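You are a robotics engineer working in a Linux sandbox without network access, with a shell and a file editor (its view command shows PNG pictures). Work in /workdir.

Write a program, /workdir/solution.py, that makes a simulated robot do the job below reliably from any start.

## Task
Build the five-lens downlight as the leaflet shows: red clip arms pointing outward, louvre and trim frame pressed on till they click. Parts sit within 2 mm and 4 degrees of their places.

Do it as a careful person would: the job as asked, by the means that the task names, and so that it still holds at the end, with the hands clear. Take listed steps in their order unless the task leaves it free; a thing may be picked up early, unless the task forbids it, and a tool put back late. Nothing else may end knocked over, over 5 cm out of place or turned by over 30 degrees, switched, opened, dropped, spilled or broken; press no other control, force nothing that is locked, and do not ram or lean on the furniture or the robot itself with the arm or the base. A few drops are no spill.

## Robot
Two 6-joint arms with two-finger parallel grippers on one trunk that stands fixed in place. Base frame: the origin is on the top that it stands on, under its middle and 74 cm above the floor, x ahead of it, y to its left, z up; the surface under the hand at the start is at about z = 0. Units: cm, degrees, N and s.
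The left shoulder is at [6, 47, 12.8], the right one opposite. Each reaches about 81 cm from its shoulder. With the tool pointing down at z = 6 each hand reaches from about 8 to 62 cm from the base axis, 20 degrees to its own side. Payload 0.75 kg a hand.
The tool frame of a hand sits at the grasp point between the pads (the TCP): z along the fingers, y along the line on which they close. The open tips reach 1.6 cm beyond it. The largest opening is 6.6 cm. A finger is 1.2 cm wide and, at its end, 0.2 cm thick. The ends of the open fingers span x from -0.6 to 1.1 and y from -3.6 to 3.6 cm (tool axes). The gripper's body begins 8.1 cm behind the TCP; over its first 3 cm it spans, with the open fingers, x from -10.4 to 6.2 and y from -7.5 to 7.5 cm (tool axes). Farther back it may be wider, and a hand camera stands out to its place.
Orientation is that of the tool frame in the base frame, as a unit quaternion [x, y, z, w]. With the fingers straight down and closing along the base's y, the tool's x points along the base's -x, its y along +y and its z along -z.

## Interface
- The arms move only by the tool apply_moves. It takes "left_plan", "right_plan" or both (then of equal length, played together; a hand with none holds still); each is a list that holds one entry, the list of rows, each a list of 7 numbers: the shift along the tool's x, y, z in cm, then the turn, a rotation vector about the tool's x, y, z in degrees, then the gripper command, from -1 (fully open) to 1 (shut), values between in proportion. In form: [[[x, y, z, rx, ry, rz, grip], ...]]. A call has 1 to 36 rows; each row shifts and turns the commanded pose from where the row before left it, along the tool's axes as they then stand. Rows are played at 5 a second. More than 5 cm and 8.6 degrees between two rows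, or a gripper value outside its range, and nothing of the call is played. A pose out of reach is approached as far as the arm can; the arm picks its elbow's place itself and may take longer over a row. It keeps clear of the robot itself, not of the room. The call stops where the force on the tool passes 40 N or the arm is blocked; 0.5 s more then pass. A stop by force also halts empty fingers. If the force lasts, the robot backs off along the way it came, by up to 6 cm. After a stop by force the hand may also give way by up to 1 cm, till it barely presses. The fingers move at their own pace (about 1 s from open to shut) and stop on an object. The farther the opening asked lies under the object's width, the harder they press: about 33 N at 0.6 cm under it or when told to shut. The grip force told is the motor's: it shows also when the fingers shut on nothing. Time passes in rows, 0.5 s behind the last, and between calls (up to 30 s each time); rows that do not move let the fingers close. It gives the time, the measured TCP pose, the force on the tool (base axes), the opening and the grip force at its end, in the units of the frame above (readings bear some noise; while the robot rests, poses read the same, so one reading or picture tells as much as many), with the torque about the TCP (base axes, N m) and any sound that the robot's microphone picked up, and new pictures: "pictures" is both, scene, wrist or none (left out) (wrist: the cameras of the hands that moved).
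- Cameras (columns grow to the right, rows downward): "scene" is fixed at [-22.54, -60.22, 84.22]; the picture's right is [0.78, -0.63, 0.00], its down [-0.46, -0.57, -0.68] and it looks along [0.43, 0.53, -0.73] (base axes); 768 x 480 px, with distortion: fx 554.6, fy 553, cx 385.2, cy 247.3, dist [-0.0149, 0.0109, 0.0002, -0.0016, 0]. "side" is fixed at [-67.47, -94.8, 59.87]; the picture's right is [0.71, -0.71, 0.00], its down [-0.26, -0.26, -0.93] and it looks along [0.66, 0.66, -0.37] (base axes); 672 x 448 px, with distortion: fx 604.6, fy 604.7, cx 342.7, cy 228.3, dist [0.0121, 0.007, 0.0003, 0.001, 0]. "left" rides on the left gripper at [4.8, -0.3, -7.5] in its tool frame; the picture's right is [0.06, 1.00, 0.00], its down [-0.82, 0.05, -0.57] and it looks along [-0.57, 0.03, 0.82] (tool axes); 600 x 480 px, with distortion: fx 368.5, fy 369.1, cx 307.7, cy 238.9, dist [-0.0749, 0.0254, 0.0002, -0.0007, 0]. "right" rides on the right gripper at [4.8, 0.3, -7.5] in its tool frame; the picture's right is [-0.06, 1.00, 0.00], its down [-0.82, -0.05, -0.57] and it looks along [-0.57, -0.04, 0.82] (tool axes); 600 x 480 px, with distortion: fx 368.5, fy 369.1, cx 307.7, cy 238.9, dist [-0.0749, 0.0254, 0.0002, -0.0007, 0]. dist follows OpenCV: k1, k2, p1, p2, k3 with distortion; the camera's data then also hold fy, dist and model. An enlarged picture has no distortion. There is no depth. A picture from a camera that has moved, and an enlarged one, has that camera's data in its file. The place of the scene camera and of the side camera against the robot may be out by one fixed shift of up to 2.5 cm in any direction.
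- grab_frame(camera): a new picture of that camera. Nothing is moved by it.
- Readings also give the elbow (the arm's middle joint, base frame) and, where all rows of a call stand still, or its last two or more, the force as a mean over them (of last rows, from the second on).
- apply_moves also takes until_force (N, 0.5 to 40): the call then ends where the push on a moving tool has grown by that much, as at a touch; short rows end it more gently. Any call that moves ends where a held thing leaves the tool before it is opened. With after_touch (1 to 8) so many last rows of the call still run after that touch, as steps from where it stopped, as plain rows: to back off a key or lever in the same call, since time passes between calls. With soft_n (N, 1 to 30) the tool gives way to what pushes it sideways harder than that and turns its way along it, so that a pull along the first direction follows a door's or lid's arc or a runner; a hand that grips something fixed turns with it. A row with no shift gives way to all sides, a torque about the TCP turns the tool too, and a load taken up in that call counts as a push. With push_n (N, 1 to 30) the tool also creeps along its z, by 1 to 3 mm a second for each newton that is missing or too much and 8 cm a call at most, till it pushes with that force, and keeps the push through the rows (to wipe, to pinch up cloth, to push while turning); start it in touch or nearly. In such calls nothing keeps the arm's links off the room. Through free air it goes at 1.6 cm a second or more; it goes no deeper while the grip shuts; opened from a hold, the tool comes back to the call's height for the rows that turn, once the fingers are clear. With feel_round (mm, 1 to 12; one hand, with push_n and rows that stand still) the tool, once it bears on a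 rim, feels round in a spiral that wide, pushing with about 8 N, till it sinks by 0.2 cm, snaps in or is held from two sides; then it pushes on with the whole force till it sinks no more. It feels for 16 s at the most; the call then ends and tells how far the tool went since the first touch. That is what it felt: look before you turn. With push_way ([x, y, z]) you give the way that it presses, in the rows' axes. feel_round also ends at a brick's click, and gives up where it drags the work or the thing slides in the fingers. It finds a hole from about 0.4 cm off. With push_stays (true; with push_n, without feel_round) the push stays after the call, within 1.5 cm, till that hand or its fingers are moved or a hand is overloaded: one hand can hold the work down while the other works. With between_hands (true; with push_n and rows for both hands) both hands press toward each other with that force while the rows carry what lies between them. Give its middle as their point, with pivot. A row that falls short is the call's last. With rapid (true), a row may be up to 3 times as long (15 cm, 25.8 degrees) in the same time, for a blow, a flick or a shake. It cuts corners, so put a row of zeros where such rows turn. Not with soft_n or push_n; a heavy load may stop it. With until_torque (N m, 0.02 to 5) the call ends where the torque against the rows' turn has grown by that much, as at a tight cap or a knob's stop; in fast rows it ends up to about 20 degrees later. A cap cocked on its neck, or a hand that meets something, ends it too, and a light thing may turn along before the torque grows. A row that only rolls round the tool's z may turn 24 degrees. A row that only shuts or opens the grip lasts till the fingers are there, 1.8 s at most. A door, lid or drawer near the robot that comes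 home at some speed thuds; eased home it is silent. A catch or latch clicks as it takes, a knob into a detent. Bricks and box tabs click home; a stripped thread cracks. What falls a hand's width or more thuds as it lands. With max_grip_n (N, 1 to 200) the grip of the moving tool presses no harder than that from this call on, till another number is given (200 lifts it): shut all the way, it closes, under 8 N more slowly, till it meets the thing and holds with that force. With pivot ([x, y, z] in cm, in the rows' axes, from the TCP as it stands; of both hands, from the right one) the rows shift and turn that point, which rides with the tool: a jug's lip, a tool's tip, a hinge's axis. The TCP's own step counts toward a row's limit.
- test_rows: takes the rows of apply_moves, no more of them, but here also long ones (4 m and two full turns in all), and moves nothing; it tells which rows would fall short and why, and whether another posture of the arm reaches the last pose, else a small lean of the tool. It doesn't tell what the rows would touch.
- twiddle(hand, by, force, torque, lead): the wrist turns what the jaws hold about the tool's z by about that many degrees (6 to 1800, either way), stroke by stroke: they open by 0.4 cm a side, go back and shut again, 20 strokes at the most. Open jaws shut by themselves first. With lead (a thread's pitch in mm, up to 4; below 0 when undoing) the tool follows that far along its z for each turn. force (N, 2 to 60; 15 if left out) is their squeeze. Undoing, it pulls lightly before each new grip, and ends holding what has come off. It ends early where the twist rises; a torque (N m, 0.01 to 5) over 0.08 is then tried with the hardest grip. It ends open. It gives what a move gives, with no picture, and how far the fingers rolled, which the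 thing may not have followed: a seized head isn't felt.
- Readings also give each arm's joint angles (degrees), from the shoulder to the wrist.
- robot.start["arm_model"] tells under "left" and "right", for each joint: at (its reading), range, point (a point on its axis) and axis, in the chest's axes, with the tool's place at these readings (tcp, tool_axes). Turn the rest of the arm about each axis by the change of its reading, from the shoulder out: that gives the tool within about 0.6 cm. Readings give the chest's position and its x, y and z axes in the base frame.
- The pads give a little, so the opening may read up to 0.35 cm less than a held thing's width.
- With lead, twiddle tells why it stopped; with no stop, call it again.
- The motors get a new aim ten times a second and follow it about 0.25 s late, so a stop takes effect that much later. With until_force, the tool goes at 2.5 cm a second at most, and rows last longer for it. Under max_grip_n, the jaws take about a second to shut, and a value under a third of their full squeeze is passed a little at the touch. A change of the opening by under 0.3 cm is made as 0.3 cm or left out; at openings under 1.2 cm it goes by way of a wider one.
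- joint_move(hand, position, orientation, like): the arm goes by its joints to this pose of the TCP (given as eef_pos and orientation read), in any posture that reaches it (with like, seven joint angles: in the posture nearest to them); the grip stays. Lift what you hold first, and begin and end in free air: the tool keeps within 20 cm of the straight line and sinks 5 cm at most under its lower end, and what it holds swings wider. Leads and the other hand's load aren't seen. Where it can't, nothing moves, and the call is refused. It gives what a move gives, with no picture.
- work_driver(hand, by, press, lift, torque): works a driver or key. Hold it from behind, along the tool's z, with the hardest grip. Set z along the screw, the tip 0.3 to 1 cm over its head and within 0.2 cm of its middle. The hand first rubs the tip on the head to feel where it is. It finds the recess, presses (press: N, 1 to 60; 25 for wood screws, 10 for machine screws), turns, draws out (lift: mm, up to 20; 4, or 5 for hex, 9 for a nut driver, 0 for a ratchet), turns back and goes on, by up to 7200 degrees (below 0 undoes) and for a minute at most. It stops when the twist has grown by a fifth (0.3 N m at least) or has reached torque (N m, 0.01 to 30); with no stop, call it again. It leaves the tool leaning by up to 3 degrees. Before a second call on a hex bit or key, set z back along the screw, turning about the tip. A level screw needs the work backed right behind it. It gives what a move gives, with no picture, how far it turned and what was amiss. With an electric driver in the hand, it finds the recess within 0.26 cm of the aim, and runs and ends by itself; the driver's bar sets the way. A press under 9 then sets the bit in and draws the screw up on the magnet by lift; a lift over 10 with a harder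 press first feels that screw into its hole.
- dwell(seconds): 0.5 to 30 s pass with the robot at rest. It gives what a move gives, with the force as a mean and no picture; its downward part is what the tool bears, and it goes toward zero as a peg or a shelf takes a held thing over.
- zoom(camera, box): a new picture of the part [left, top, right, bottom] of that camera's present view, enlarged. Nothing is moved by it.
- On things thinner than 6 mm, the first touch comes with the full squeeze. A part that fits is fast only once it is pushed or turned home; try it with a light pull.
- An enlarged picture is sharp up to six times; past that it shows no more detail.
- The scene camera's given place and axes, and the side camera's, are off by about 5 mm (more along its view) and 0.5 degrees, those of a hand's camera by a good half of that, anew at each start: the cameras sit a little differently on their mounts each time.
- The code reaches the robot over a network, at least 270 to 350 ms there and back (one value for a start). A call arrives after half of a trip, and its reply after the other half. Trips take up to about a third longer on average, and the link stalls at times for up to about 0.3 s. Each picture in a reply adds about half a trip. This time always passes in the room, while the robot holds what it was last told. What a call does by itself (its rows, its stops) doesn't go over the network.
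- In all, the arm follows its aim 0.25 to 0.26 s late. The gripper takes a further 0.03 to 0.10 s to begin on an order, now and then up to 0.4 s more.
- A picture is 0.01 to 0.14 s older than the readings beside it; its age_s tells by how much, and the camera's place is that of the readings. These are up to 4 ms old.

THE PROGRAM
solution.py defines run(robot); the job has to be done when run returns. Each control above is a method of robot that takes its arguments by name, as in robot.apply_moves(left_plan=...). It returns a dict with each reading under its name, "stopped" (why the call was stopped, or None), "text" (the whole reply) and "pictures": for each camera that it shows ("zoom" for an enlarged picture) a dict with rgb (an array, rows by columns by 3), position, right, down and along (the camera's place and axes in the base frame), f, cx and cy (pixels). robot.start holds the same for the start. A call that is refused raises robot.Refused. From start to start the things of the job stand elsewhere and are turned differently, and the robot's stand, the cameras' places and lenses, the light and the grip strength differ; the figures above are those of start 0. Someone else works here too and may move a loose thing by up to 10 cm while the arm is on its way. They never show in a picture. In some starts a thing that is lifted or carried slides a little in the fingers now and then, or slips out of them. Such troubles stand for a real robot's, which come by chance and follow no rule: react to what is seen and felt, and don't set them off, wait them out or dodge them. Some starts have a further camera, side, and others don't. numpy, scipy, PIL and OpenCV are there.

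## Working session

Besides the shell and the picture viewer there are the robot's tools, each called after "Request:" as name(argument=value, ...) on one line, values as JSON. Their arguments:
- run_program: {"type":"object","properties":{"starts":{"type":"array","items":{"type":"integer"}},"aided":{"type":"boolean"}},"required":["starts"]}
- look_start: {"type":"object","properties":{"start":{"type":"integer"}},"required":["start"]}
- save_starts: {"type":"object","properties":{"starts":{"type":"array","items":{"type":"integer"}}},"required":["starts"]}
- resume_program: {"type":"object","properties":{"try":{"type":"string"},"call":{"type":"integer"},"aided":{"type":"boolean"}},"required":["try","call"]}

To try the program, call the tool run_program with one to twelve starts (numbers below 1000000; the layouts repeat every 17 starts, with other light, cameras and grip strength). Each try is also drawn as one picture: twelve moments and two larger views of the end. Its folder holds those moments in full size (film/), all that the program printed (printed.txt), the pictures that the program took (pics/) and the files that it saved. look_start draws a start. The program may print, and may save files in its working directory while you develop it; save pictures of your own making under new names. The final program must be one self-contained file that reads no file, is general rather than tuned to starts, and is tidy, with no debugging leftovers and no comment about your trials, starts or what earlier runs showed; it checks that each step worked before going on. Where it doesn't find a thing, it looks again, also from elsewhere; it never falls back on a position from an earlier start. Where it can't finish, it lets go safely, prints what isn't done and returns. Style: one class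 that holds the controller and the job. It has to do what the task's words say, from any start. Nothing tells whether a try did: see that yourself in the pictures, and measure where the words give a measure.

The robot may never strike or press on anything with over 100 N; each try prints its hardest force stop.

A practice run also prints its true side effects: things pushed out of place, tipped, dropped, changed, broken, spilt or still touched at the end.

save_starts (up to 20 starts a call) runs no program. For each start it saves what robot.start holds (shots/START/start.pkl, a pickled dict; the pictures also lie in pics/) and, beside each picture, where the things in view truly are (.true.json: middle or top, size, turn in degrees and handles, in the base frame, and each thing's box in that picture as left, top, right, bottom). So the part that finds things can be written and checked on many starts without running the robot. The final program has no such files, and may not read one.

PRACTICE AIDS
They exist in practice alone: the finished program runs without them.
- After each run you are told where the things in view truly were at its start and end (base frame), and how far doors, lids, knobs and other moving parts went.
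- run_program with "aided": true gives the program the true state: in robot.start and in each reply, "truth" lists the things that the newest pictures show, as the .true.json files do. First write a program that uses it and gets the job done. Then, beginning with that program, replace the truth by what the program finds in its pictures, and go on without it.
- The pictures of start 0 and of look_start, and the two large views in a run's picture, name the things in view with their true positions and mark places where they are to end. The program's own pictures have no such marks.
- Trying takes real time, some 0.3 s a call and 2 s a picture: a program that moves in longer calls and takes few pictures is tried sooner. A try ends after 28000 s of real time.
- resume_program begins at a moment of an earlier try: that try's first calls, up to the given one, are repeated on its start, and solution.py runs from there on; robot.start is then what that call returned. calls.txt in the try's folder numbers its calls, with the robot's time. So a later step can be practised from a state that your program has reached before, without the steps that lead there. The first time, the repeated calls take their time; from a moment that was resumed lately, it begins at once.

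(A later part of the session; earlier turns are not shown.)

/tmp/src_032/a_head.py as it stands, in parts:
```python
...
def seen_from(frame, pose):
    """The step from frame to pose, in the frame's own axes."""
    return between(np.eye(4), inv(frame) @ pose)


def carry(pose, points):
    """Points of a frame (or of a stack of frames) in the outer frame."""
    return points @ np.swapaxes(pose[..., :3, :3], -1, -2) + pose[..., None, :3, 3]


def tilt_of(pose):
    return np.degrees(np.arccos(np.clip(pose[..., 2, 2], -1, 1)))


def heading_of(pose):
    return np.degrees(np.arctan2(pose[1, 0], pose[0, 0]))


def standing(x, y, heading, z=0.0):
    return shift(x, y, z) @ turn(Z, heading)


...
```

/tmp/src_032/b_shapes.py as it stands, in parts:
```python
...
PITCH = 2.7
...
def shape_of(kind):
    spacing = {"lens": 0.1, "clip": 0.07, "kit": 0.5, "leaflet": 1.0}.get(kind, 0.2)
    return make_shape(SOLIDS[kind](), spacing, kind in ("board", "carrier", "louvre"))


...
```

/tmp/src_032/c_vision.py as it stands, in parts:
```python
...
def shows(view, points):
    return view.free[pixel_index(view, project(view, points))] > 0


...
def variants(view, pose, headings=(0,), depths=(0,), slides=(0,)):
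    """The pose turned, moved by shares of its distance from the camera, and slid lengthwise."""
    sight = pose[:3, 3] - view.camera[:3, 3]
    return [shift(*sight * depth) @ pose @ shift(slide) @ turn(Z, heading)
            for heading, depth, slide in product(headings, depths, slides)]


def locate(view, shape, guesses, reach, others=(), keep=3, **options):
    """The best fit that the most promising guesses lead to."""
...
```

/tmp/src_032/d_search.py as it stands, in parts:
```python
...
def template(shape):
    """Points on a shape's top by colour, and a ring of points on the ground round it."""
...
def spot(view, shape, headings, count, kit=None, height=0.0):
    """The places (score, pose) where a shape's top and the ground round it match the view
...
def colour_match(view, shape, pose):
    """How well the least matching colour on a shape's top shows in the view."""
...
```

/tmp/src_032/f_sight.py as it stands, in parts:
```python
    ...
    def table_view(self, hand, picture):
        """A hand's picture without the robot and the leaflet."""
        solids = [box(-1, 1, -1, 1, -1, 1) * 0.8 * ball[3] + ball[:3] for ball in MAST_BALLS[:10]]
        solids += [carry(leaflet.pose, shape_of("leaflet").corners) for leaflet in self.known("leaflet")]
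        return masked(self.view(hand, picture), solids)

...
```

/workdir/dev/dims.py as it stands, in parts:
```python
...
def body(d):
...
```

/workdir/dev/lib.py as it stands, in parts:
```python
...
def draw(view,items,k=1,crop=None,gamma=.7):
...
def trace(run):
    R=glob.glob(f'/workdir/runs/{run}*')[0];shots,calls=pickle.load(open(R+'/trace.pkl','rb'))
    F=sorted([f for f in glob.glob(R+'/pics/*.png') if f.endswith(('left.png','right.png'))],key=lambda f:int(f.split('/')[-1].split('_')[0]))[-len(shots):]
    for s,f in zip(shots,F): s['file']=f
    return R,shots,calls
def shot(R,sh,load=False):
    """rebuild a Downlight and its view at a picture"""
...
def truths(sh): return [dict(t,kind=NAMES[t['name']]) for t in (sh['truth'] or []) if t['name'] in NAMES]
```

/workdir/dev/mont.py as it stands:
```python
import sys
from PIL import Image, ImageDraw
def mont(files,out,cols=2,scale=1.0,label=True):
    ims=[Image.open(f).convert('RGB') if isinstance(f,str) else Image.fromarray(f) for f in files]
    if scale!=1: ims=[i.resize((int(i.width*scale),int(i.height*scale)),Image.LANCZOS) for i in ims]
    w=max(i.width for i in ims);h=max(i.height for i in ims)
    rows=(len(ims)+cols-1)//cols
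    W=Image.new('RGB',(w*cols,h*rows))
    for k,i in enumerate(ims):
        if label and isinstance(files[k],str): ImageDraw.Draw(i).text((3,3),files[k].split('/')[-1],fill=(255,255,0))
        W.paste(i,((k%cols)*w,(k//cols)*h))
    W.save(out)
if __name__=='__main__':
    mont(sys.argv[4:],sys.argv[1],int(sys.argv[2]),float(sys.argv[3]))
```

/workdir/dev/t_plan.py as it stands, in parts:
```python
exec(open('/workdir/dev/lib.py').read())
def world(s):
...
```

View /workdir/v/a.png

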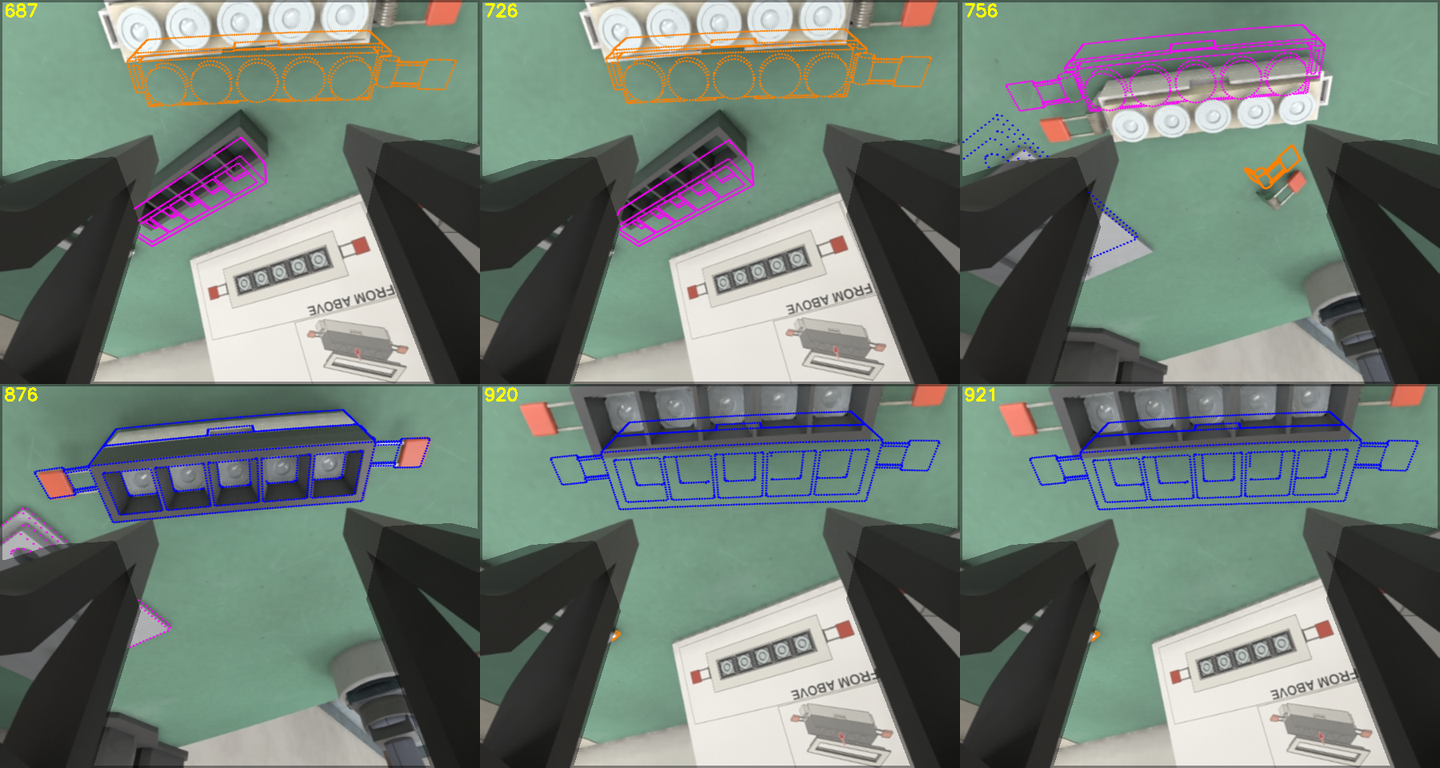

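```bash
cd /workdir && cat dev/src/c_vision.py dev/src/d_search.py
```

```text
# ----------------------------------------------------------------------- vision

OPPONENTS = np.array([[1, 1, 1], [-3, 6, -3], [3, 0, -3]], np.float32) / 3


def camera_pose(picture):
    axes = np.array([picture["right"], picture["down"], picture["along"]]).T
    camera = shift(*picture["position"])
    camera[:3, :3] = Rotation.from_matrix(axes).as_matrix()
    return camera


def make_view(picture, camera):
    """A picture with its camera's pose and a mask of the pixels that may be used."""
    rgb = np.asarray(picture["rgb"], np.float32)
    free = np.zeros(rgb.shape[:2], np.uint8)
    free[3:-3, 3:-3] = 1
    soft = cv2.GaussianBlur(rgb, (0, 0), 2.2) @ OPPONENTS.T
    slopes = np.stack([cv2.Sobel(soft, -1, 1, 0), cv2.Sobel(soft, -1, 0, 1)], 2) / 8
    return SimpleNamespace(
        camera=camera, rgb=cv2.GaussianBlur(rgb, (0, 0), 0.7), free=free, classes=None,
        slopes=slopes / (norm(slopes, axis=(2, 3), keepdims=True) + 4),
        focal=np.array([picture["f"], picture.get("fy", picture["f"])]),
        centre=np.array([picture["cx"], picture["cy"]]), lens=picture.get("dist", np.zeros(5)))


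def project(view, points):
    """Pixels of points in the base frame; those behind the camera fall far outside."""
    x, y, z = np.moveaxis((points - view.camera[:3, 3]) @ view.camera[:3, :3], -1, 0)
    z = np.maximum(z, 1e-3)
    x, y = x / z, y / z
    k1, k2, p1, p2 = view.lens[:4]
    r2 = np.minimum(x * x + y * y, 2.0)
    gain = 1 + k1 * r2 + k2 * r2 * r2
    flat = np.stack([x * gain + 2 * p1 * x * y + p2 * (r2 + 2 * x * x),
                     y * gain + 2 * p2 * x * y + p1 * (r2 + 2 * y * y)], -1)
    return np.clip(flat, -20, 20) * view.focal + view.centre


def pixel_index(view, pixels):
    """Row and column of each pixel, held within the picture."""
    rows, columns = view.free.shape
    return (np.clip(pixels[..., 1] + 0.5, 0, rows - 1).astype(int),
            np.clip(pixels[..., 0] + 0.5, 0, columns - 1).astype(int))


def shows(view, points):
    return view.free[pixel_index(view, project(view, points))] > 0


def masked(view, solids, margin=4):
    """The view without the pixels that convex solids (corners in the base frame) cover."""
    free = view.free.copy()
    for corners in solids:
        points = np.linspace(corners[:, None], corners, 5).reshape(-1, 3)
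        points = points[(points - view.camera[:3, 3]) @ view.camera[:3, 2] > 1]
        if len(points):
            hull = cv2.convexHull(project(view, points).round().astype(np.int32))
            cv2.fillConvexPoly(free, hull, 0)
            cv2.polylines(free, [hull], True, 0, 2 * margin)
    return SimpleNamespace(**{**vars(view), "free": free, "classes": None})


def outline(view, shape, pose, others=()):
    """The edge points of a shape that the view should show, with their steps in colour."""
    eye = view.camera[:3, 3]
    sight = shape.points - carry(inv(pose), eye[None])
    first, second = ((normal * sight).sum(1) < 0 for normal in shape.normals)
    sharp = (shape.normals[0] * shape.normals[1]).sum(1) < 0.6
    index = np.flatnonzero((first != second) | (first & sharp))
    in_picture = shows(view, carry(pose, shape.points[index]))
    index = index[in_picture]
    rays = carry(pose, shape.points[index]) - eye
    across = np.cross(rays, shape.tangents[index] @ pose[:3, :3].T)
    broadside = norm(across, axis=1) > 0.2 * norm(rays, axis=1)
    across *= (norm(rays, axis=1) / (norm(across, axis=1) + 1e-9) / view.focal[0])[:, None]
    pairs = np.vstack([rays + across, rays - across])
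    depth = np.full(len(pairs), np.inf)
    paint, shadow = np.full(len(pairs), GREEN), np.full(len(pairs), 18.0)
    for thing, where in [(shape, pose), *others]:
        reach, face = cast(thing, where, eye, pairs)
        nearer = reach < depth
        depth[nearer], face = reach[nearer], face[nearer]
        paint[nearer] = thing.colours[face]
        shadow[nearer] = 32 * (1 - np.maximum(thing.planes[face, :3] @ where[2, :3], 0))
    if norm(pose[:3, 3] - eye) > 27:  # from afar a lens is plain white
        paint[paint == GLASS] = WHITE
    step = np.subtract(*np.split(PALETTE[paint] - shadow[:, None], 2))
    shown = np.abs(np.minimum(*np.split(depth, 2)) - 1) < 0.02
    keep = shown & broadside & (norm(step, axis=1) > 8)
    index, spots = index[keep], rays[keep] + eye
    pixels = project(view, spots)
    along = project(view, spots + 1e-3 * shape.tangents[index] @ pose[:3, :3].T) - pixels
    normal = along[:, ::-1] * [1, -1] / norm(along, axis=1)[:, None]
    normal *= np.sign(((project(view, spots + across[keep]) - pixels) * normal).sum(1))[:, None]
    # Close by, glass may look lighter or darker than its surroundings: a step of unknown sign.
    contrast = np.c_[step[keep] @ OPPONENTS.T, np.zeros(len(index))]
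    unsure = (np.maximum(*np.split(paint, 2))[keep] == GLASS) & (np.abs(contrast[:, 0]) < 110)
    contrast[unsure, 3], contrast[unsure, 0] = 20 + 0.6 * np.abs(contrast[unsure, 0]), 0
    contrast[unsure & (norm(contrast[:, 1:3], axis=1) < 25), 1:3] = 0
    weight = np.clip(norm(contrast, axis=1) / 120, 0.2, 1)
    hue = contrast / norm(contrast, axis=1)[:, None]
    crosswise = np.abs(shape.tangents[index, X]) < 0.7  # these few alone fix a long part lengthwise
    weight[crosswise] *= np.clip(0.5 * weight[~crosswise].sum() / (weight[crosswise].sum() + 1), 1, 4)
    return SimpleNamespace(points=shape.points[index], normal=normal, share=in_picture.mean(),
                           hue=hue[:, :3], unsigned=hue[:, 3], weight=weight)


def edge_offsets(view, edges, pixels, reach):
    """How far along its normal each expected edge is found, and how strong it is there."""
    span = np.arange(-reach - 1, reach + 1.01, 0.5)
    lines = (pixels[:, None] + edges.normal[:, None] * span[:, None]).astype(np.float32)
    profile = cv2.remap(view.rgb, lines, None, cv2.INTER_LINEAR, borderMode=cv2.BORDER_REPLICATE)
    slope = profile[:, 2:] - profile[:, :-2]
    size, hue = norm(slope, axis=2), slope @ OPPONENTS.T
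    alike = (hue * edges.hue[:, None]).sum(2) >= 0.1 * norm(hue, axis=2) * (edges.unsigned == 0)[:, None]
    before, here, after = size[:, :-2], size[:, 1:-1], size[:, 2:]
    peak = (here >= after) & (here > before) & alike[:, 1:-1]
    peak &= view.free[pixel_index(view, lines[:, 2:-2])] > 0
    score = peak * np.sqrt(here) * np.exp(-(span[2:-2] / reach) ** 2)
    best = np.arange(len(score)), score.argmax(1)
    bend = before[best] - 2 * here[best] + after[best] - 1e-6
    offset = span[2:-2][best[1]] + 0.25 * np.clip((before[best] - after[best]) / bend, -1, 1)
    return offset, np.clip((here[best] - 2) / (1 + 0.08 * profile.mean((1, 2))), 0, 1) * peak[best]


def fit(view, shape, pose, others=(), reaches=(7, 5, 4, 3, 2, 2), spread=(2.0, 4.0), firm=None):
    """Fit a pose to the picture's edges.  It strays from the given one by about spread
    (cm, degrees) where they say little, and along the vector firm by about that vector's
    length.  Support is the share of edges that were found."""
    start, prior = pose, np.diag(np.repeat(spread, 3) ** -2.0)
    if firm is not None:
        prior[:3, :3] += np.outer(firm, firm) / norm(firm) ** 4
    for reach in reaches:
        edges = outline(view, shape, pose, others)
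        if len(edges.points) < 12:
            return SimpleNamespace(pose=start, support=0.0, share=0.0)
        spots = carry(pose, edges.points)
        pixels = project(view, spots)
        offset, strength = edge_offsets(view, edges, pixels, reach)
        slide = ((project(view, spots + 1e-4 * np.eye(3)[:, None]) - pixels) * edges.normal).sum(2).T
        rates = np.c_[slide, np.radians(np.cross(spots - pose[:3, 3], slide))] * 1e4
        step, home = np.zeros(6), between(pose, start)
        for tolerance in (1.0, 0.6, 0.4, 0.3, 0.3):
            miss = (offset - rates @ step) / (reach * tolerance)
            weight = edges.weight * strength / (1 + miss ** 2) ** 2 / reach
            information = rates.T @ (rates * weight[:, None])
            step = np.linalg.solve(information + prior, rates.T @ (weight * offset) + prior @ home)
        pose = moved(pose, step)
    found = strength * np.exp(-(offset - rates @ step) ** 2)
    return SimpleNamespace(pose=pose, support=found @ edges.weight / edges.weight.sum(),
                           share=edges.share, covariance=inv(information + prior / 100))


def align(view, shape, pose, reach, others=(), firm=None):
    """Slide a pose across the picture, or square to the vector firm, by up to reach pixels, to
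    where its edges match best.  Returns the score and the pose."""
    edges = outline(view, shape, pose, others)
    if len(edges.points) < 12:
        return -1.0, pose
    steps = np.array(list(product(range(-(reach // 3) * 3, reach + 1, 3), repeat=2)))
    some = np.linspace(0, len(edges.points) - 1, 120).astype(int)
    spots, weight = carry(pose, edges.points[some]), edges.weight[some]
    index = pixel_index(view, project(view, spots) + steps[:, None])
    slopes = np.einsum("snij,ni->snj", view.slopes[index], edges.normal[some])
    match = (slopes * edges.hue[some]).sum(2) + np.abs(slopes[..., 0]) * edges.unsigned[some]
    match[view.free[index] == 0] = 0.1
    score = match @ weight / weight.sum() - 0.03 * (steps ** 2).sum(1) / reach ** 2
    middle, ways = spots.mean(0), null_space([view.camera[:3, Z] if firm is None else firm])
    rates = project(view, middle + 1e-3 * ways.T) - project(view, middle)
    slide = ways @ np.linalg.lstsq(rates.T * 1e3, steps[score.argmax()])[0]
    return score.max(), shift(*slide) @ pose


def variants(view, pose, headings=(0,), depths=(0,), slides=(0,)):
    """The pose turned, moved by shares of its distance from the camera, and slid lengthwise."""
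    sight = pose[:3, 3] - view.camera[:3, 3]
    return [shift(*sight * depth) @ pose @ shift(slide) @ turn(Z, heading)
            for heading, depth, slide in product(headings, depths, slides)]


def locate(view, shape, guesses, reach, others=(), keep=3, **options):
    """The best fit that the most promising guesses lead to."""
    def merit(found):
        return found.support + 0.1 * found.share

    aligned = [align(view, shape, guess, reach, others, options.get("firm")) for guess in guesses]
    aligned.sort(key=lambda candidate: -candidate[0])
    best = max((fit(view, shape, pose, others, **options) for _, pose in aligned[:keep]), key=merit)
    if shape.stations and 0.3 < best.support < 0.75:  # the fit may be out by one of five like stations
        rivals = [fit(view, shape, best.pose @ shift(side * PITCH), others, **options) for side in SIDES]
        best = max([best] + [found for found in rivals if found.support > best.support + 0.08], key=merit)
    return best


# ---------------------------------------------------------- searching the table

CELL = 0.3
UNSEEN = 0.55
TABLE_X, TABLE_Y = np.meshgrid(np.arange(-24, 68, CELL), np.arange(-66, 62, CELL), indexing="ij")


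def colour_classes(view):
    """How much each pixel looks like each colour, with the green mat as white balance."""
    red, green, blue = np.moveaxis(view.rgb, -1, 0)
    mat = (green > 1.25 * red) & (green > 1.08 * blue) & (green > 40)
    balance = PALETTE[GREEN] / np.median(view.rgb[mat], 0) if mat.mean() > 0.01 else 1.0
    red, green, blue = np.moveaxis(view.rgb * np.float32(balance), -1, 0)
    light = (red + green + blue) / 3
    greenness = (green - np.maximum(red, blue)) / (light + 10)
    warmth = ((red + green) / 2 - blue) / (light + 10)
    redness = (red - green) / (light + 10)

    def ramp(value, start, end):
        return np.clip((value - start) / (end - start), 0, 1)

    classes = np.zeros((len(PALETTE),) + light.shape, np.float32)
    classes[GREEN] = ramp(greenness, 0.06, 0.13) * ramp(light, 15, 30)
    plain = 1 - classes[GREEN]
    classes[WHITE] = plain * ramp(light, 125, 185) * ramp(warmth, 0.26, 0.16)
    classes[BLACK] = plain * ramp(light, 90, 55)
    classes[BEIGE] = ramp(warmth, 0.08, 0.16) * ramp(light, 95, 135) * ramp(redness, 0.4, 0.25)
    classes[YELLOW] = ramp(warmth, 0.14, 0.4) * ramp(light, 100, 140) * ramp(redness, 0.6, 0.4)
    classes[RED] = ramp(redness, 0.25, 0.55) * ramp((green - blue) / (light + 10), 0.5, 0.35)
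    classes[GREY] = plain * ramp(light, 50, 75) * ramp(light, 200, 170) * ramp(np.abs(warmth), 0.18, 0.1)
    return classes


def classes_of(view):
    if view.classes is None:
        view.classes, view.maps = colour_classes(view), {}
        view.classes[:, view.free == 0] = UNSEEN
    return view.classes


def table_map(view, height):
    """The view's colour classes laid out on the table's grid, for things of that height.
    Cells that the view does not show hold a middling value."""
    classes, level = classes_of(view), round(height / 0.6)
    if level not in view.maps:
        grid = np.stack([TABLE_X, TABLE_Y, np.full(TABLE_X.shape, level * 0.6)], -1)
        rows, columns = pixel_index(view, project(view, grid))
        view.maps[level] = np.ascontiguousarray(classes[:, rows, columns])
    return view.maps[level]


def template(shape):
    """Points on a shape's top by colour, and a ring of points on the ground round it."""
    size = (shape.high - shape.low)[:2]
    spacing = np.sqrt(size.prod() / 500)
    axes = [np.arange(low + spacing / 2, high, spacing) for low, high in zip(shape.low[:2], shape.high)]
    eye = np.array([0, 0, 500.0])
    rays = np.stack(np.meshgrid(*axes, [0.0]), -1).reshape(-1, 3) - eye
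    reach, face = cast(shape, np.eye(4), eye, rays)
    hit = np.isfinite(reach)
    spots, colours = eye + rays[hit] * reach[hit, None], shape.colours[face[hit]]
    groups = {colour: spots[colours == colour] for colour in set(colours) - {STEEL, SHADE, GLASS}}
    groups = {colour: points[np.linspace(0, len(points) - 1, 37).astype(int)]
              for colour, points in groups.items() if len(points) > 8}
    circle = cone(1, 1, 0, 0)[:20, None, :2] * (0.45 + 0.01 * size.max())
    rim = cv2.convexHull(np.float32(shape.corners[:, :2] + circle).reshape(-1, 2))[:, 0]
    rim = np.vstack([rim, rim[:1]])
    run = np.r_[0, np.cumsum(norm(np.diff(rim, axis=0), axis=1))]
    marks = np.linspace(0, run[-1], 36, endpoint=False)
    ring = np.c_[np.interp(marks, run, rim[:, 0]), np.interp(marks, run, rim[:, 1]), 0 * marks]
    return groups, ring, np.bincount(colours, minlength=len(PALETTE))[list(groups)].argmax()


def spot(view, shape, headings, count, kit=None, height=0.0):
    """The places (score, pose) where a shape's top and the ground round it match the view
    best.  The ground is the green mat, or the grey kitting board at the pose kit."""
    groups, ring, largest = template(shape)
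    groups = {colour: points + [0, 0, height] for colour, points in groups.items()}
    main = list(groups)[largest]
    on_kit = 0.0
    if kit is not None:
        local = carry(inv(kit), np.stack([TABLE_X, TABLE_Y, 0 * TABLE_X], -1))
        on_kit = (np.abs(local) < shape_of("kit").high + 3).all(-1)
    levels = [table_map(view, z) for z in (0, height + shape.high[2])]
    ground = np.max([np.maximum(level[GREEN], level[GREY] * on_kit) for level in levels], 0)
    ground = ground.astype(np.float32)
    width = int((shape.high - shape.low)[:2].min() / CELL)
    present = table_map(view, groups[main][:, 2].min())[main]
    likely = cv2.blur(np.float32((present > 0.4) & (present != np.float32(UNSEEN))), (width, width)) > 0.15
    likely &= cv2.blur(np.float32(ground > UNSEEN + 0.1), (2 * width + 6,) * 2) > 0.2
    stride = 1 + (width > 30) * 2
    likely[np.arange(likely.shape[0]) % stride > 0] = False
    likely[:, np.arange(likely.shape[1]) % stride > 0] = False
    cells = np.flatnonzero(likely)

    def mean_over(points, heading, layers):
        steps = np.round(carry(turn(Z, heading), points)[:, :2] / CELL).astype(int) @ [ground.shape[1], 1]
        return np.mean([layer.take(cells + step, mode="clip") for step, layer in zip(steps, layers)], 0)

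    scores = np.zeros((len(headings), len(cells)))
    for row, heading in zip(scores, headings):
        inside = [mean_over(points, heading, [table_map(view, z)[colour] for z in points[:, 2]])
                  for colour, points in groups.items()]
        row[:] = (inside[largest] + np.mean(inside, 0)) / 2 * mean_over(ring, heading, [ground] * len(ring))
    x, y, best, found = TABLE_X.flat[cells], TABLE_Y.flat[cells], scores.max(0), []
    while len(found) < count and best.max(initial=0) > 0.1:
        i = best.argmax()
        found.append((best[i], standing(x[i], y[i], headings[scores[:, i].argmax()], height)))
        best[np.hypot(x - x[i], y - y[i]) < max(2.0, 0.6 * shape.high[0])] = 0
    return found


def grounded(view, pose, height):
    """The pose slid along the line of sight to a height, and levelled."""
    eye = view.camera[:3, 3]
    x, y, _ = eye + (pose[:3, 3] - eye) * (eye[2] - height) / (eye[2] - pose[2, 3])
    return standing(x, y, heading_of(pose), height)


def colour_match(view, shape, pose):
    """How well the least matching colour on a shape's top shows in the view."""
    matches = []
    for colour, points in template(shape)[0].items():
        spots = carry(pose, points)
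        rows, columns = pixel_index(view, project(view, spots[shows(view, spots)]))
        matches.append(classes_of(view)[colour, rows, columns].sum() / (len(rows) + 1))
    return min(matches)


def find_long(view, shape, kit=None, others=(), height=0.0, facing=None):
    """Good fits of a long thing anywhere in the view.  If its ends differ, facing lists the
    directions along which its x axis may roughly lie."""
    fits = []
    for score, pose in spot(view, shape, np.arange(0, 180, 6), 2, kit, height):
        if score > 0.3:
            cut = not shows(view, carry(pose, shape.corners * 1.15)).all()
            headings = [180 * (way @ pose[:3, X] < 0) for way in facing] if facing else [0]
            guesses = variants(view, pose, headings, (-0.05, 0, 0.05), (-PITCH, 0, PITCH) if cut else (0,))
            fits.append(locate(view, shape, guesses, 9, others))
    return [found for found in fits if found.support > 0.6 and found.share > 0.45
            and abs(found.pose[2, 3] - height) < 4 and tilt_of(found.pose) < 12
            and colour_match(view, shape, found.pose) > 0.25]


# Small parts are first spotted by a mark: its shape, and where it is on the part.
MARKS = {"lens": (make_shape([(cone(1.1, 1.1, 1.5, 1.6), WHITE)]), (0, 0, 1.4)),
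         "clip": (make_shape([(cone(0.65, 0.65, 0.5, 0.6), RED)]), (2.7, 0, 0.6))}
# How they may lie: the usual way first.
ATTITUDES = {"lens": [np.eye(4), turn(Y, 56)],
             "clip": [turn(Y, 31), turn(Y, 10), turn(X, 90), turn(X, -90)]}
# A lens that misses its seat may wedge askew in the hole or stay on top of the carrier.
ASTRAY = [turn(Z, np.arange(0, 360, 30)) @ shift(x, 0, z) @ turn(Y, tilt) @ shift(z=-0.8)
          for x, z, tilt in ((-0.3, 1.4, 40), (-0.44, 1.48, 53))] + [[shift(x, 0, 0.96)] for x in (-1.1, 1.1)]


def mark_of(kind, pose):
    return carry(pose, np.array([MARKS[kind][1]]))[0, :2]


def find_small(view, kind, place, others=()):
    """The best fit of a lens or a clip whose mark is near place, a point on its ground."""
    best = None
    for attitude in ATTITUDES[kind]:
        lying = resting(kind, attitude)
        lying[:2, 3] -= mark_of(kind, lying)
        headings = np.arange(0, 360, 20 if tilt_of(attitude) else 360)
        found = locate(view, shape_of(kind), shift(*place) @ turn(Z, headings) @ lying, 9, others,
                       reaches=(5, 4, 3, 2, 2), spread=(0.7, 3))
        if best is None or found.support > best.support + 0.1:
            best = found
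        if best.support > 0.85:
            break
    return best


def find_held(view, part, shape, hand, others):
    """The best fit of a part that may have slid or swung in the fingers of a hand at that pose."""
    before, step = hand @ part.in_hand, between(part.in_hand, squared(part.kind, part.in_hand))
    holds = [moved(part.in_hand, step * share) for share in ((0, 0.5, 1) if norm(step) > 6 else (0,))]
    if part.kind == "lens":  # its outline tells too little about its tilt and distance
        sight = (before @ shift(z=1.4) - view.camera)[:3, 3]
        options = dict(spread=(0.4, 0.3), firm=0.01 * sight / norm(sight))
        across = np.cross(sight, hand[:3, Y]) / norm(sight)
        guesses = [shift(*across * x) @ hand @ hold for hold in holds for x in (-0.6, 0, 0.6)]
    else:
        options = dict(spread=(0.4, 3.0))
        guesses = [hand @ turn(Y, pitch) @ shift(x, 0, z) @ hold for hold in holds
                   for pitch, x, z in product((-20, -10, -4, 0, 4, 10, 20), (-1, 0, 1), (-0.5, 0, 0.4))]
    found = fit(view, shape, before, others, **options)
    if found.support > 0.72 and norm(between(before, found.pose)[:3]) < 0.15:
        return found
    return max(found, locate(view, shape, guesses, 15, others, keep=5, **options), key=lambda f: f.support)
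```

```bash
cd /workdir && cat > /tmp/u1.py <<'E'
exec(open('/workdir/dev/lib.py').read())
R,S,C=trace('032_start57')
ims=[]
P=None
for sh in S:
    if sh['n'] in (687,920): 
        d,v,p=shot(R,sh);P=d.product;B=d.body.pose
    if sh['n'] in (688,691,712,721,730,751,921,924,945,954,960,971,980,992):
        d,v,p=shot(R,sh);v=d.table_view(sh['hand'],p)
        print(sh['n'],list(template(P)[0]),template(P)[2])
        it=[]
        for score,pose in spot(v,P,np.arange(0,180,6),2):
            cut = not shows(v, carry(pose, P.corners * 1.15)).all()
            g=variants(v,pose,[180*(B[:3,X]@pose[:3,X]<0)],(-.05,0,.05),(-PITCH,0,PITCH) if cut else (0,))
            f=locate(v,P,g,9)
            print('   %.2f'%score,pose[:2,3],round(heading_of(pose)),'sup %.2f share %.2f'%(f.support,f.share),f.pose[:3,3],'tilt %.0f col %.2f'%(tilt_of(f.pose),colour_match(v,P,f.pose)))
            it.append((P,f.pose))
        im=draw(v,it[:1]);cv2.putText(im,str(sh['n']),(5,20),0,.7,(255,255,0),2);ims.append(im)
mont(ims,'v/a.png',5,.55)
E
python3 /tmp/u1.py
```

```text
688 [np.int64(0), np.int64(2), np.int64(4)] 0
   0.54 [50.1 -8.7] 90 sup 0.68 share 0.06 [ 50.32 -11.39   1.16] tilt 0 col 0.00
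   0.46 [49.8 -3.6] 90 sup 0.84 share 0.05 [49.36 -6.55  2.09] tilt 0 col 0.00
691 [np.int64(0), np.int64(2), np.int64(4)] 0
   0.44 [ 30.6 -28.8] 6 sup 0.47 share 0.21 [ 31.08 -31.1   -0.51] tilt 7 col 0.00
   0.43 [ 36.  -28.2] 6 sup 0.46 share 0.20 [ 38.97 -29.76  -1.17] tilt 6 col 0.00
712 [np.int64(0), np.int64(2), np.int64(4)] 0
   0.33 [35.1  1.5] 54 sup 0.68 share 0.36 [33.58 -0.8   0.47] tilt 2 col 0.53
   0.27 [37.8  5.7] 54 sup 0.17 share 0.76 [37.97  5.49 -3.46] tilt 2 col 0.00
721 [np.int64(0), np.int64(2), np.int64(4)] 0
   0.40 [34.2 -1.2] 60 sup 0.68 share 0.59 [33.87 -1.29  0.15] tilt 2 col 0.42
   0.32 [36.9  3.3] 54 sup 0.35 share 0.72 [35.31  1.01 -0.01] tilt 2 col 0.00
730 [np.int64(0), np.int64(2), np.int64(4)] 0
   0.44 [ 34.5 -28.5] 6 sup 0.36 share 0.18 [ 38.4  -30.88  -2.13] tilt 3 col 0.00
   0.35 [30.  -0.6] 66 sup 0.74 share 0.95 [30.73 -0.18  0.03] tilt 0 col 0.00
751 [np.int64(0), np.int64(2), np.int64(4)] 0
   0.53 [32.4 -2.7] 60 sup 0.75 share 1.00 [33.66 -0.83  0.19] tilt 3 col 0.49
   0.42 [29.4 -7.8] 60 sup 0.32 share 0.75 [29.61 -7.97 -0.07] tilt 4 col 0.00
921 [np.int64(0), np.int64(1), np.int64(4)] 1
   0.54 [30.9 -0. ] 60 sup 0.75 share 0.61 [30.92 -0.17 -0.07] tilt 1 col 0.00
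   0.39 [30.3 -7.2] 126 sup 0.09 share 0.54 [28.66 -5.46 -1.38] tilt 1 col 0.00
924 [np.int64(0), np.int64(1), np.int64(4)] 1
   0.66 [30.9 -0.3] 60 sup 0.81 share 0.95 [30.93 -0.21 -0.06] tilt 0 col 0.00
   0.43 [34.2  6.6] 66 sup 0.55 share 0.64 [33.49  4.52 -0.09] tilt 0 col 0.00
945 [np.int64(0), np.int64(1), np.int64(4)] 1
   0.49 [34.2 -0.6] 60 sup 0.79 share 0.96 [33.92 -0.99 -0.01] tilt 0 col 0.00
   0.38 [30.  -7.5] 54 sup 0.35 share 0.40 [ 28.82 -10.    -0.09] tilt 2 col 0.00
954 [np.int64(0), np.int64(1), np.int64(4)] 1
   0.51 [35.4  1.2] 60 sup 0.87 share 0.53 [34.11 -1.22  0.09] tilt 0 col 0.00
   0.37 [31.8 -5.7] 60 sup 0.73 share 0.56 [32.78 -3.56  0.07] tilt 1 col 0.00
960 [np.int64(0), np.int64(1), np.int64(4)] 1
   0.65 [33.9 -1.2] 60 sup 0.78 share 0.97 [34.09 -1.18  0.22] tilt 0 col 0.00
   0.39 [38.1  5.1] 54 sup 0.40 share 0.88 [36.88  3.48  0.  ] tilt 0 col 0.00
971 [np.int64(0), np.int64(1), np.int64(4)] 1
   0.42 [31.5 -0.6] 66 sup 0.86 share 0.44 [31.08 -0.21 -0.06] tilt 0 col 0.00
   0.37 [34.2  6.9] 78 sup 0.15 share 0.75 [33.67  4.74 -0.41] tilt 1 col 0.00
980 [np.int64(0), np.int64(1), np.int64(4)] 1
   0.62 [30.6 -0.6] 60 sup 0.72 share 0.78 [30.8  -0.7  -0.09] tilt 1 col 0.00
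   0.34 [35.1  5.1] 48 sup 0.24 share 0.54 [34.71  4.49 -2.18] tilt 3 col 0.00
992 [np.int64(0), np.int64(1), np.int64(4)] 1
   0.64 [12.9 36. ] 72 sup 0.13 share 0.99 [14.15 36.82  2.  ] tilt 2 col 0.00
   0.57 [30.9 -0.6] 60 sup 0.82 share 1.00 [30.76 -0.63 -0.06] tilt 1 col 0.00
```

View /workdir/v/a.png

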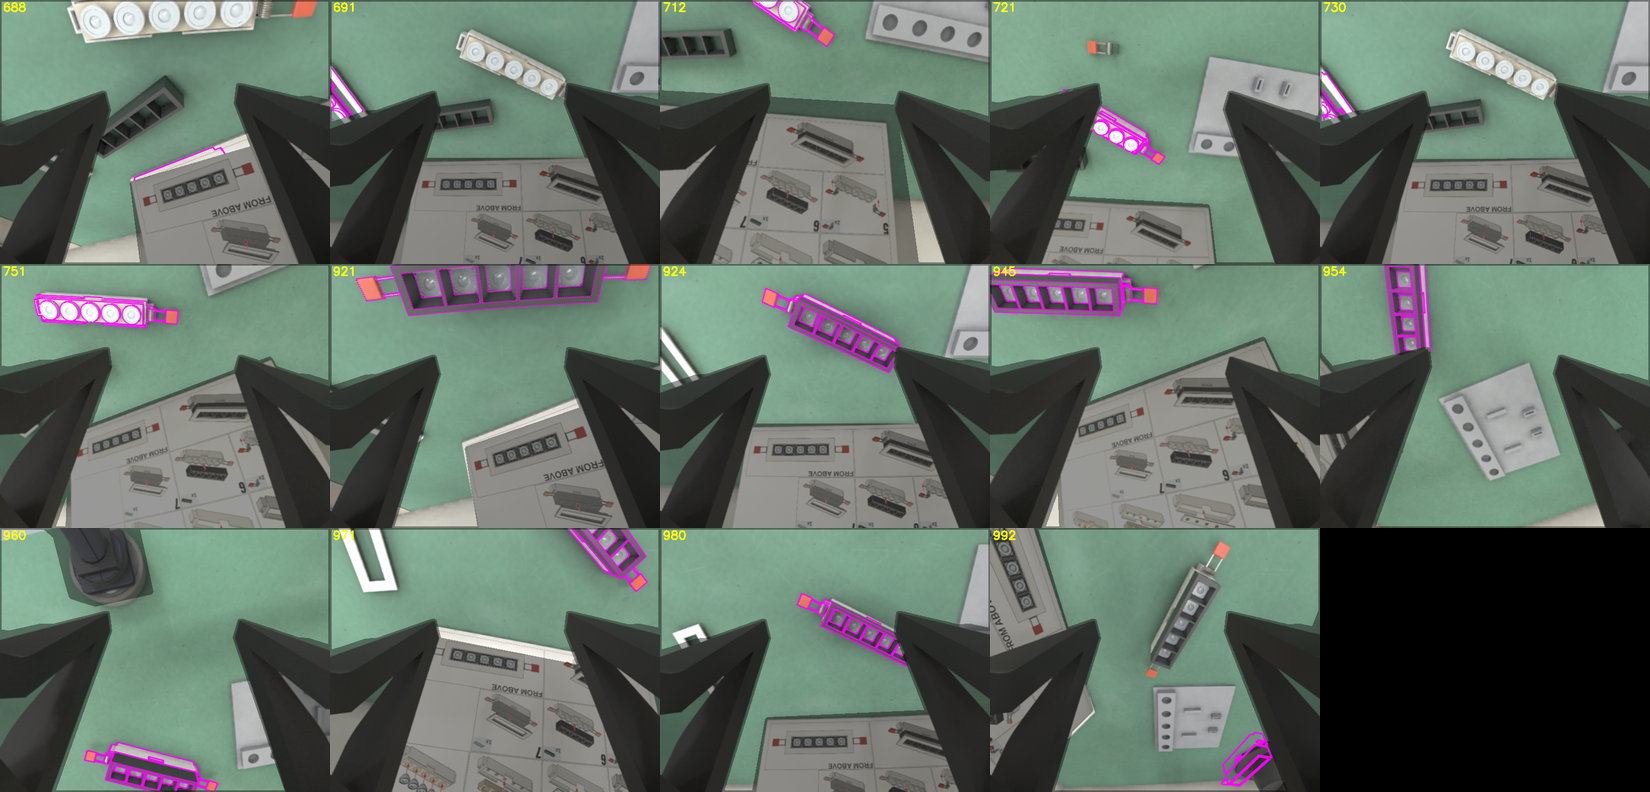

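```bash
cd /workdir && grep -n -m1 "add board" runs/032_start65/log.txt; awk '/add board/{f=1} /add carrier/{f=0} f' runs/032_start65/log.txt | grep -v "track body\|  hold" | cut -c1-140 | head -70; echo; grep -B12 -A6 "REPLY.*force\|REPLY.*Force\|SETBACK" runs/032_start68/log.txt | cut -c1-220
```

```text
10:87 233s == add board
87 233s == add board
87 233s fetch board left 1.7 [27.24 22.76  1.75]
96 249s grasp [ 0.   0.  -0.5  0.   0.   0. ]
99 259s   track board 0.89 [-0.11 -0.04 -0.04  0.19  0.14 -0.1 ]
102 263s   track board 0.83 [-0.06 -0.03 -0.06 -0.12  0.16  0.05]
108 272s     refit 0.78 [-0.   -0.11  0.01 -0.15  0.02 -0.19]
108 272s in hand [ 0.13  0.12 -0.62  0.15 -0.76  0.19] 2.5
115 285s two sides [ 0.09 -0.07  0.09 -0.27 -0.05 -0.16]
126 299s     refit 0.71 [ 0.01  0.    0.04 -0.07 -0.28 -0.02]
126 299s entry [ 0.07  0.19 -1.65  0.93  0.28  0.12]
133 309s     refit 0.7 [ 0.01 -0.01  0.06 -0.54  0.39 -0.07]
133 309s lowered [-0.05  0.06  0.98 -1.16 -0.15 -0.01]
134 313s SETBACK the board did not go in
135 315s == add board
135 315s in hand [ 0.13  0.13 -0.69  0.69 -1.15  0.27] 2.5
144 328s two sides [ 0.08 -0.05  0.1  -0.35 -0.29 -0.19]
155 342s entry [ 0.   -0.05 -1.68  0.25  0.1  -0.05]
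161 350s     refit 0.72 [-0.01  0.01 -0.03  0.11  0.28  0.07]
161 350s lowered [ 0.03 -0.02  1.   -0.43 -0.39  0.11]
162 354s SETBACK the board did not go in
163 356s == add board
163 356s in hand [ 0.13  0.12 -0.68  0.68 -1.16  0.29] 2.5
170 366s two sides [ 0.09 -0.05  0.05 -0.13 -0.19  0.03]
176 374s entry [-0.01 -0.01 -1.51  0.02  0.05 -0.17]
183 383s     refit 0.71 [ 0.   -0.    0.   -0.53  0.04 -0.02]
183 383s lowered [-0.03  0.08  0.96 -0.   -0.04 -0.22]
184 387s SETBACK the board did not go in
185 389s == add board
185 389s in hand [ 0.13  0.13 -0.67  0.67 -1.24  0.34] 2.5
198 413s fetch board left 1.0 [27.77 22.32  1.77]
202 417s grasp [ 0.   0.  -0.5  0.   0.   0. ]
204 427s   track board 0.89 [-0.13 -0.02 -0.03 -0.41  0.09 -0.04]
208 432s   track board 0.83 [-0.02 -0.02 -0.05  0.18  0.29 -0.01]
215 443s     refit 0.79 [-0.   -0.11 -0.01 -0.04  0.04  0.15]
215 443s in hand [ 0.26  0.11 -0.62  0.04 -0.68 -0.15] 2.5
222 456s two sides [ 0.11 -0.02  0.07 -0.18  0.05  0.08]
234 472s entry [-0.25 -0.09 -1.69  0.07 -0.13 -0.23]
242 482s     refit 0.72 [ 0.01 -0.    0.02 -0.22 -0.1  -0.13]
242 482s lowered [-0.04  0.07  0.93  0.23  0.27 -0.06]
243 484s SETBACK the board did not go in
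272 579s == add board
272 579s in hand [ 0.26  0.11 -0.63  0.05 -0.66 -0.08] 2.5
275 593s     refit 0.81 [-0.02 -0.   -0.   -0.21  0.07 -0.37]
279 600s two sides [ 0.08 -0.07  0.04  0.09 -0.13 -0.19]
287 611s entry [ 0.   -0.03 -1.47  0.13  0.04 -0.07]
293 618s     refit 0.7 [-0.   -0.01  0.03 -0.38 -0.11 -0.08]
293 618s lowered [-0.06  0.05  0.93 -0.47 -0.09 -0.  ]
294 622s SETBACK the board did not go in
295 624s == add board
295 624s in hand [ 0.28  0.12 -0.64  0.05 -0.73  0.28] 2.5
303 636s two sides [ 0.05 -0.05  0.09 -0.12 -0.01 -0.2 ]
314 650s entry [-0.03  0.07 -1.6   0.13  0.17  0.11]
321 659s     refit 0.73 [ 0.01 -0.01  0.05 -0.13 -0.33 -0.1 ]
321 659s lowered [ 0.01  0.08  0.93  0.11 -0.05  0.3 ]
322 663s SETBACK the board did not go in
323 666s == add board
323 666s in hand [ 0.28  0.12 -0.64  0.06 -0.79  0.34] 2.5
326 671s     refit 0.81 [-0.01  0.   -0.41  0.34 -0.35 -0.18]
336 690s fetch board left 2.2 [27.64 22.46  1.5 ]
340 694s grasp [ 0.   0.  -0.5  0.   0.   0. ]
343 703s   track board 0.88 [-0.13 -0.   -0.05 -0.25  0.1  -0.07]
346 707s   track board 0.84 [-0.04 -0.04 -0.03  0.22  0.27 -0.09]
354 719s     refit 0.78 [-0.01 -0.11 -0.02 -0.16  0.   -0.06]
354 719s in hand [ 0.12  0.11 -0.48  0.16 -0.66  0.06] 2.5
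361 732s     refit 0.85 [-0.    0.   -0.25 -0.02 -0.11 -0.33]
361 732s two sides [ 0.16 -0.06  0.09 -0.36 -0.3  -0.21]
366 740s entry [ 0.03 -0.03 -1.43 -0.35  0.07  0.01]
373 749s     refit 0.65 [ 0.   -0.    0.03 -0.18 -0.2   0.03]
373 749s lowered [-0.06  0.09  0.54  0.56  0.15  0.17]
379 762s inspect 0.78

111 279s   hold 0.82 0.82 [ 0.    0.    0.   -0.   -0.    0.01]
111 279s   track body 0.74 [-0.06  0.02 -0.03  0.1  -0.06 -0.15]
111 279s two sides [-0.06  0.02 -0.03  0.1  -0.06 -0.15]
122 294s   hold 0.73 0.73 [ 0.  0. -0. -0. -0.  0.]
122 294s entry [ 0.    0.16 -1.55  0.36 -0.2   0.47]
130 305s     refit 0.66 [-0.02 -0.   -0.02 -0.38  0.16  0.1 ]
130 305s   hold 0.63 0.63 [-0.   -0.    0.   -0.    0.01  0.01]
130 305s lowered [0.08 0.09 0.59 0.26 0.35 0.18]
136 318s inspect 0.8
136 318s judge board 0.88 1.0 [ 0.03 -0.02  0.03 -0.38 -0.25  0.09]
136 318s == add carrier
136 318s fetch carrier right 49.9 [ -3.08 -23.3   -0.42]
154 354s SETBACK there is no way to the carrier
155 361s == add carrier
155 361s fetch carrier right 70.7 [ -2.49 -23.61  -0.01]
158 369s   track carrier 0.93 [ 0.04  0.02  0.09 -0.31 -0.38 -0.12]
169 401s   track carrier 0.96 [ 0.13 -0.06  0.03 -0.09 -0.8  -0.51]
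170 401s grasp [ -5.49   0.14   0.41  15.34 -39.74   5.58]
174 410s   track carrier 0.95 [-0.1   0.   -0.03 -0.2   0.26  0.14]
184 424s   track carrier 0.93 [-0.02  0.   -0.02  0.02  0.19 -0.01]
189 430s REPLY stopped in row 2 (right hand): the force on the tool passed its limit at 52 N (the readings are from after the stop); the commanded pose is now the measured one ['stops so far: 1, the hardest at 52 N', 'st
189 431s SETBACK the arm was stopped
190 434s == add carrier
196 446s inspect 0.8
196 446s judge carrier 0.24 1.0 [-0.11 -0.21 -0.2   0.56 -1.4   0.49]
196 446s    stray 0.29 [ 0.74 -0.13 -0.15  6.51 -0.71  0.34]
199 453s inspect 0.78
199 453s judge carrier 0.2 1.0 [-0.1  -0.06 -0.04  2.68 -3.25  0.33]
```

```bash
cd /workdir && cat > /tmp/u2.py <<'E'
exec(open('/workdir/dev/lib.py').read())
run=sys.argv[1];kind=sys.argv[2];ns=eval(sys.argv[3])
R,S,C=trace(run);ims=[]
for sh in S:
    if sh['n'] in ns:
        T={t['kind']:t for t in truths(sh)};b=T['body'];p=T[kind]
        B=standing(*b['centre'][:2],b['yaw']);d,v,pic=shot(R,sh,True)
        rel=(inv(B)@np.r_[p['centre'],1])[:3];flip=abs((b['yaw']-heading_of(d.body.pose)+180)%360-180)>90
        h=d.held[sh['hand']];est=seen_from(d.body.pose,sh['pose']@h.in_hand)
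        print(sh['n'],sh['hand'],'true rel',rel*([-1,-1,1] if flip else 1),(p['yaw']-b['yaw']+90)%180-90,p['tilt'],'est',est, b['centre'],b['yaw'])
        ims.append(draw(v,[(shape_of(kind),sh['pose']@h.in_hand),(d.product,d.body.pose,[(shape_of(kind),sh['pose']@h.in_hand)])],2))
mont(ims[:int(sys.argv[4])],'v/a.png',2,.8)
E
python3 /tmp/u2.py 032_start65 board "[126,133,155,161,176,183,234,242,287,293,314,321,366,373]" 2; awk '/add board/{f=1} /add carrier/{f=0} f' runs/032_start65/log.txt | grep "track body" | head -12; grep -n "site" runs/032_start65/log.txt
```

```text
126 left true rel [0.07 0.12 3.6 ] 0.0 1 est [  0.02   0.2    3.45   0.72  -1.34 179.9 ] [28.6, -3.4, 1.4] -13.0
133 left true rel [ 0.04 -0.19  2.8 ] 1.0 1 est [   0.06   -0.07    2.72   -0.85    0.98 -179.93] [28.6, -3.4, 1.4] -13.0
155 left true rel [ 0.02 -0.1   3.6 ] 0.0 1 est [  -0.01   -0.05    3.48   -0.24    0.35 -179.94] [28.6, -3.3, 1.4] -12.0
161 left true rel [-0.  -0.   2.9] 0.0 1 est [  -0.03    0.02    2.8    -0.62    0.68 -179.89] [28.6, -3.3, 1.4] -12.0
176 left true rel [ 0.02 -0.1   3.4 ] 0.0 1 est [  -0.02   -0.01    3.31   -0.09    0.01 -179.82] [28.6, -3.3, 1.4] -12.0
183 left true rel [ 0.02 -0.1   2.9 ] 0.0 1 est [  0.03  -0.08   2.76   0.06  -0.   179.79] [28.6, -3.3, 1.4] -12.0
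234 left true rel [-0.17 -0.14  3.6 ] 0.0 0 est [  -0.24   -0.14    3.49    0.18    0.14 -179.75] [28.6, -3.3, 1.4] -12.0
242 left true rel [ 0.12 -0.08  2.8 ] 0.0 0 est [  0.04  -0.07   2.73  -0.41   0.36 179.96] [28.6, -3.3, 1.4] -12.0
287 left true rel [ 0.02 -0.1   3.4 ] 0.0 0 est [   0.     -0.03    3.27   -0.1     0.19 -179.91] [28.6, -3.3, 1.4] -12.0
293 left true rel [ 0.12 -0.08  2.8 ] 0.0 0 est [   0.06   -0.05    2.73   -0.15    0.74 -179.99] [28.6, -3.3, 1.4] -12.0
314 left true rel [0.08 0.12 3.5 ] 0.0 1 est [ -0.06   0.06   3.4    0.3   -0.14 179.91] [28.6, -3.2, 1.4] -12.0
321 left true rel [ 0.12 -0.08  2.8 ] 0.0 0 est [  -0.01   -0.08    2.73   -0.08   -0.17 -179.7 ] [28.6, -3.2, 1.4] -12.0
366 left true rel [ 0.12 -0.08  3.3 ] 0.0 1 est [  0.02  -0.02   3.23  -0.01   0.56 179.99] [28.6, -3.2, 1.4] -12.0
373 left true rel [ 0.12 -0.08  2.4 ] 0.0 1 est [   0.06   -0.1     2.34    0.23   -0.88 -179.83] [28.6, -3.1, 1.4] -12.0
92 244s   track body 0.81 [-1.29 -0.44  0.62  0.6   0.56  2.53]
111 278s   track body 0.82 [ 0.05  0.04 -0.06 -0.12  0.66 -0.07]
113 281s   track body 0.8 [-0.02  0.07 -0.05 -0.04  0.13  0.11]
115 285s   track body 0.85 [ 0.09 -0.07  0.09 -0.27 -0.05 -0.16]
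138 319s   track body 0.82 [-0.07 -0.12 -0.03 -0.2   0.5   0.54]
141 323s   track body 0.66 [ 0.05  0.07 -0.01  0.37 -0.2  -0.22]
144 328s   track body 0.85 [ 0.08 -0.05  0.1  -0.35 -0.29 -0.19]
166 359s   track body 0.82 [-0.03 -0.   -0.04  0.01  0.17  0.14]
168 362s   track body 0.7 [ 0.    0.02  0.03  0.07 -0.43 -0.19]
170 366s   track body 0.83 [ 0.09 -0.05  0.05 -0.13 -0.19  0.03]
218 449s   track body 0.82 [-0.06 -0.   -0.05  0.06  0.18  0.22]
220 452s   track body 0.82 [ 0.01  0.04 -0.02 -0.01 -0.05 -0.2 ]
1:52 147s site (array([28., -3.]), np.float64(165.0)) []
```

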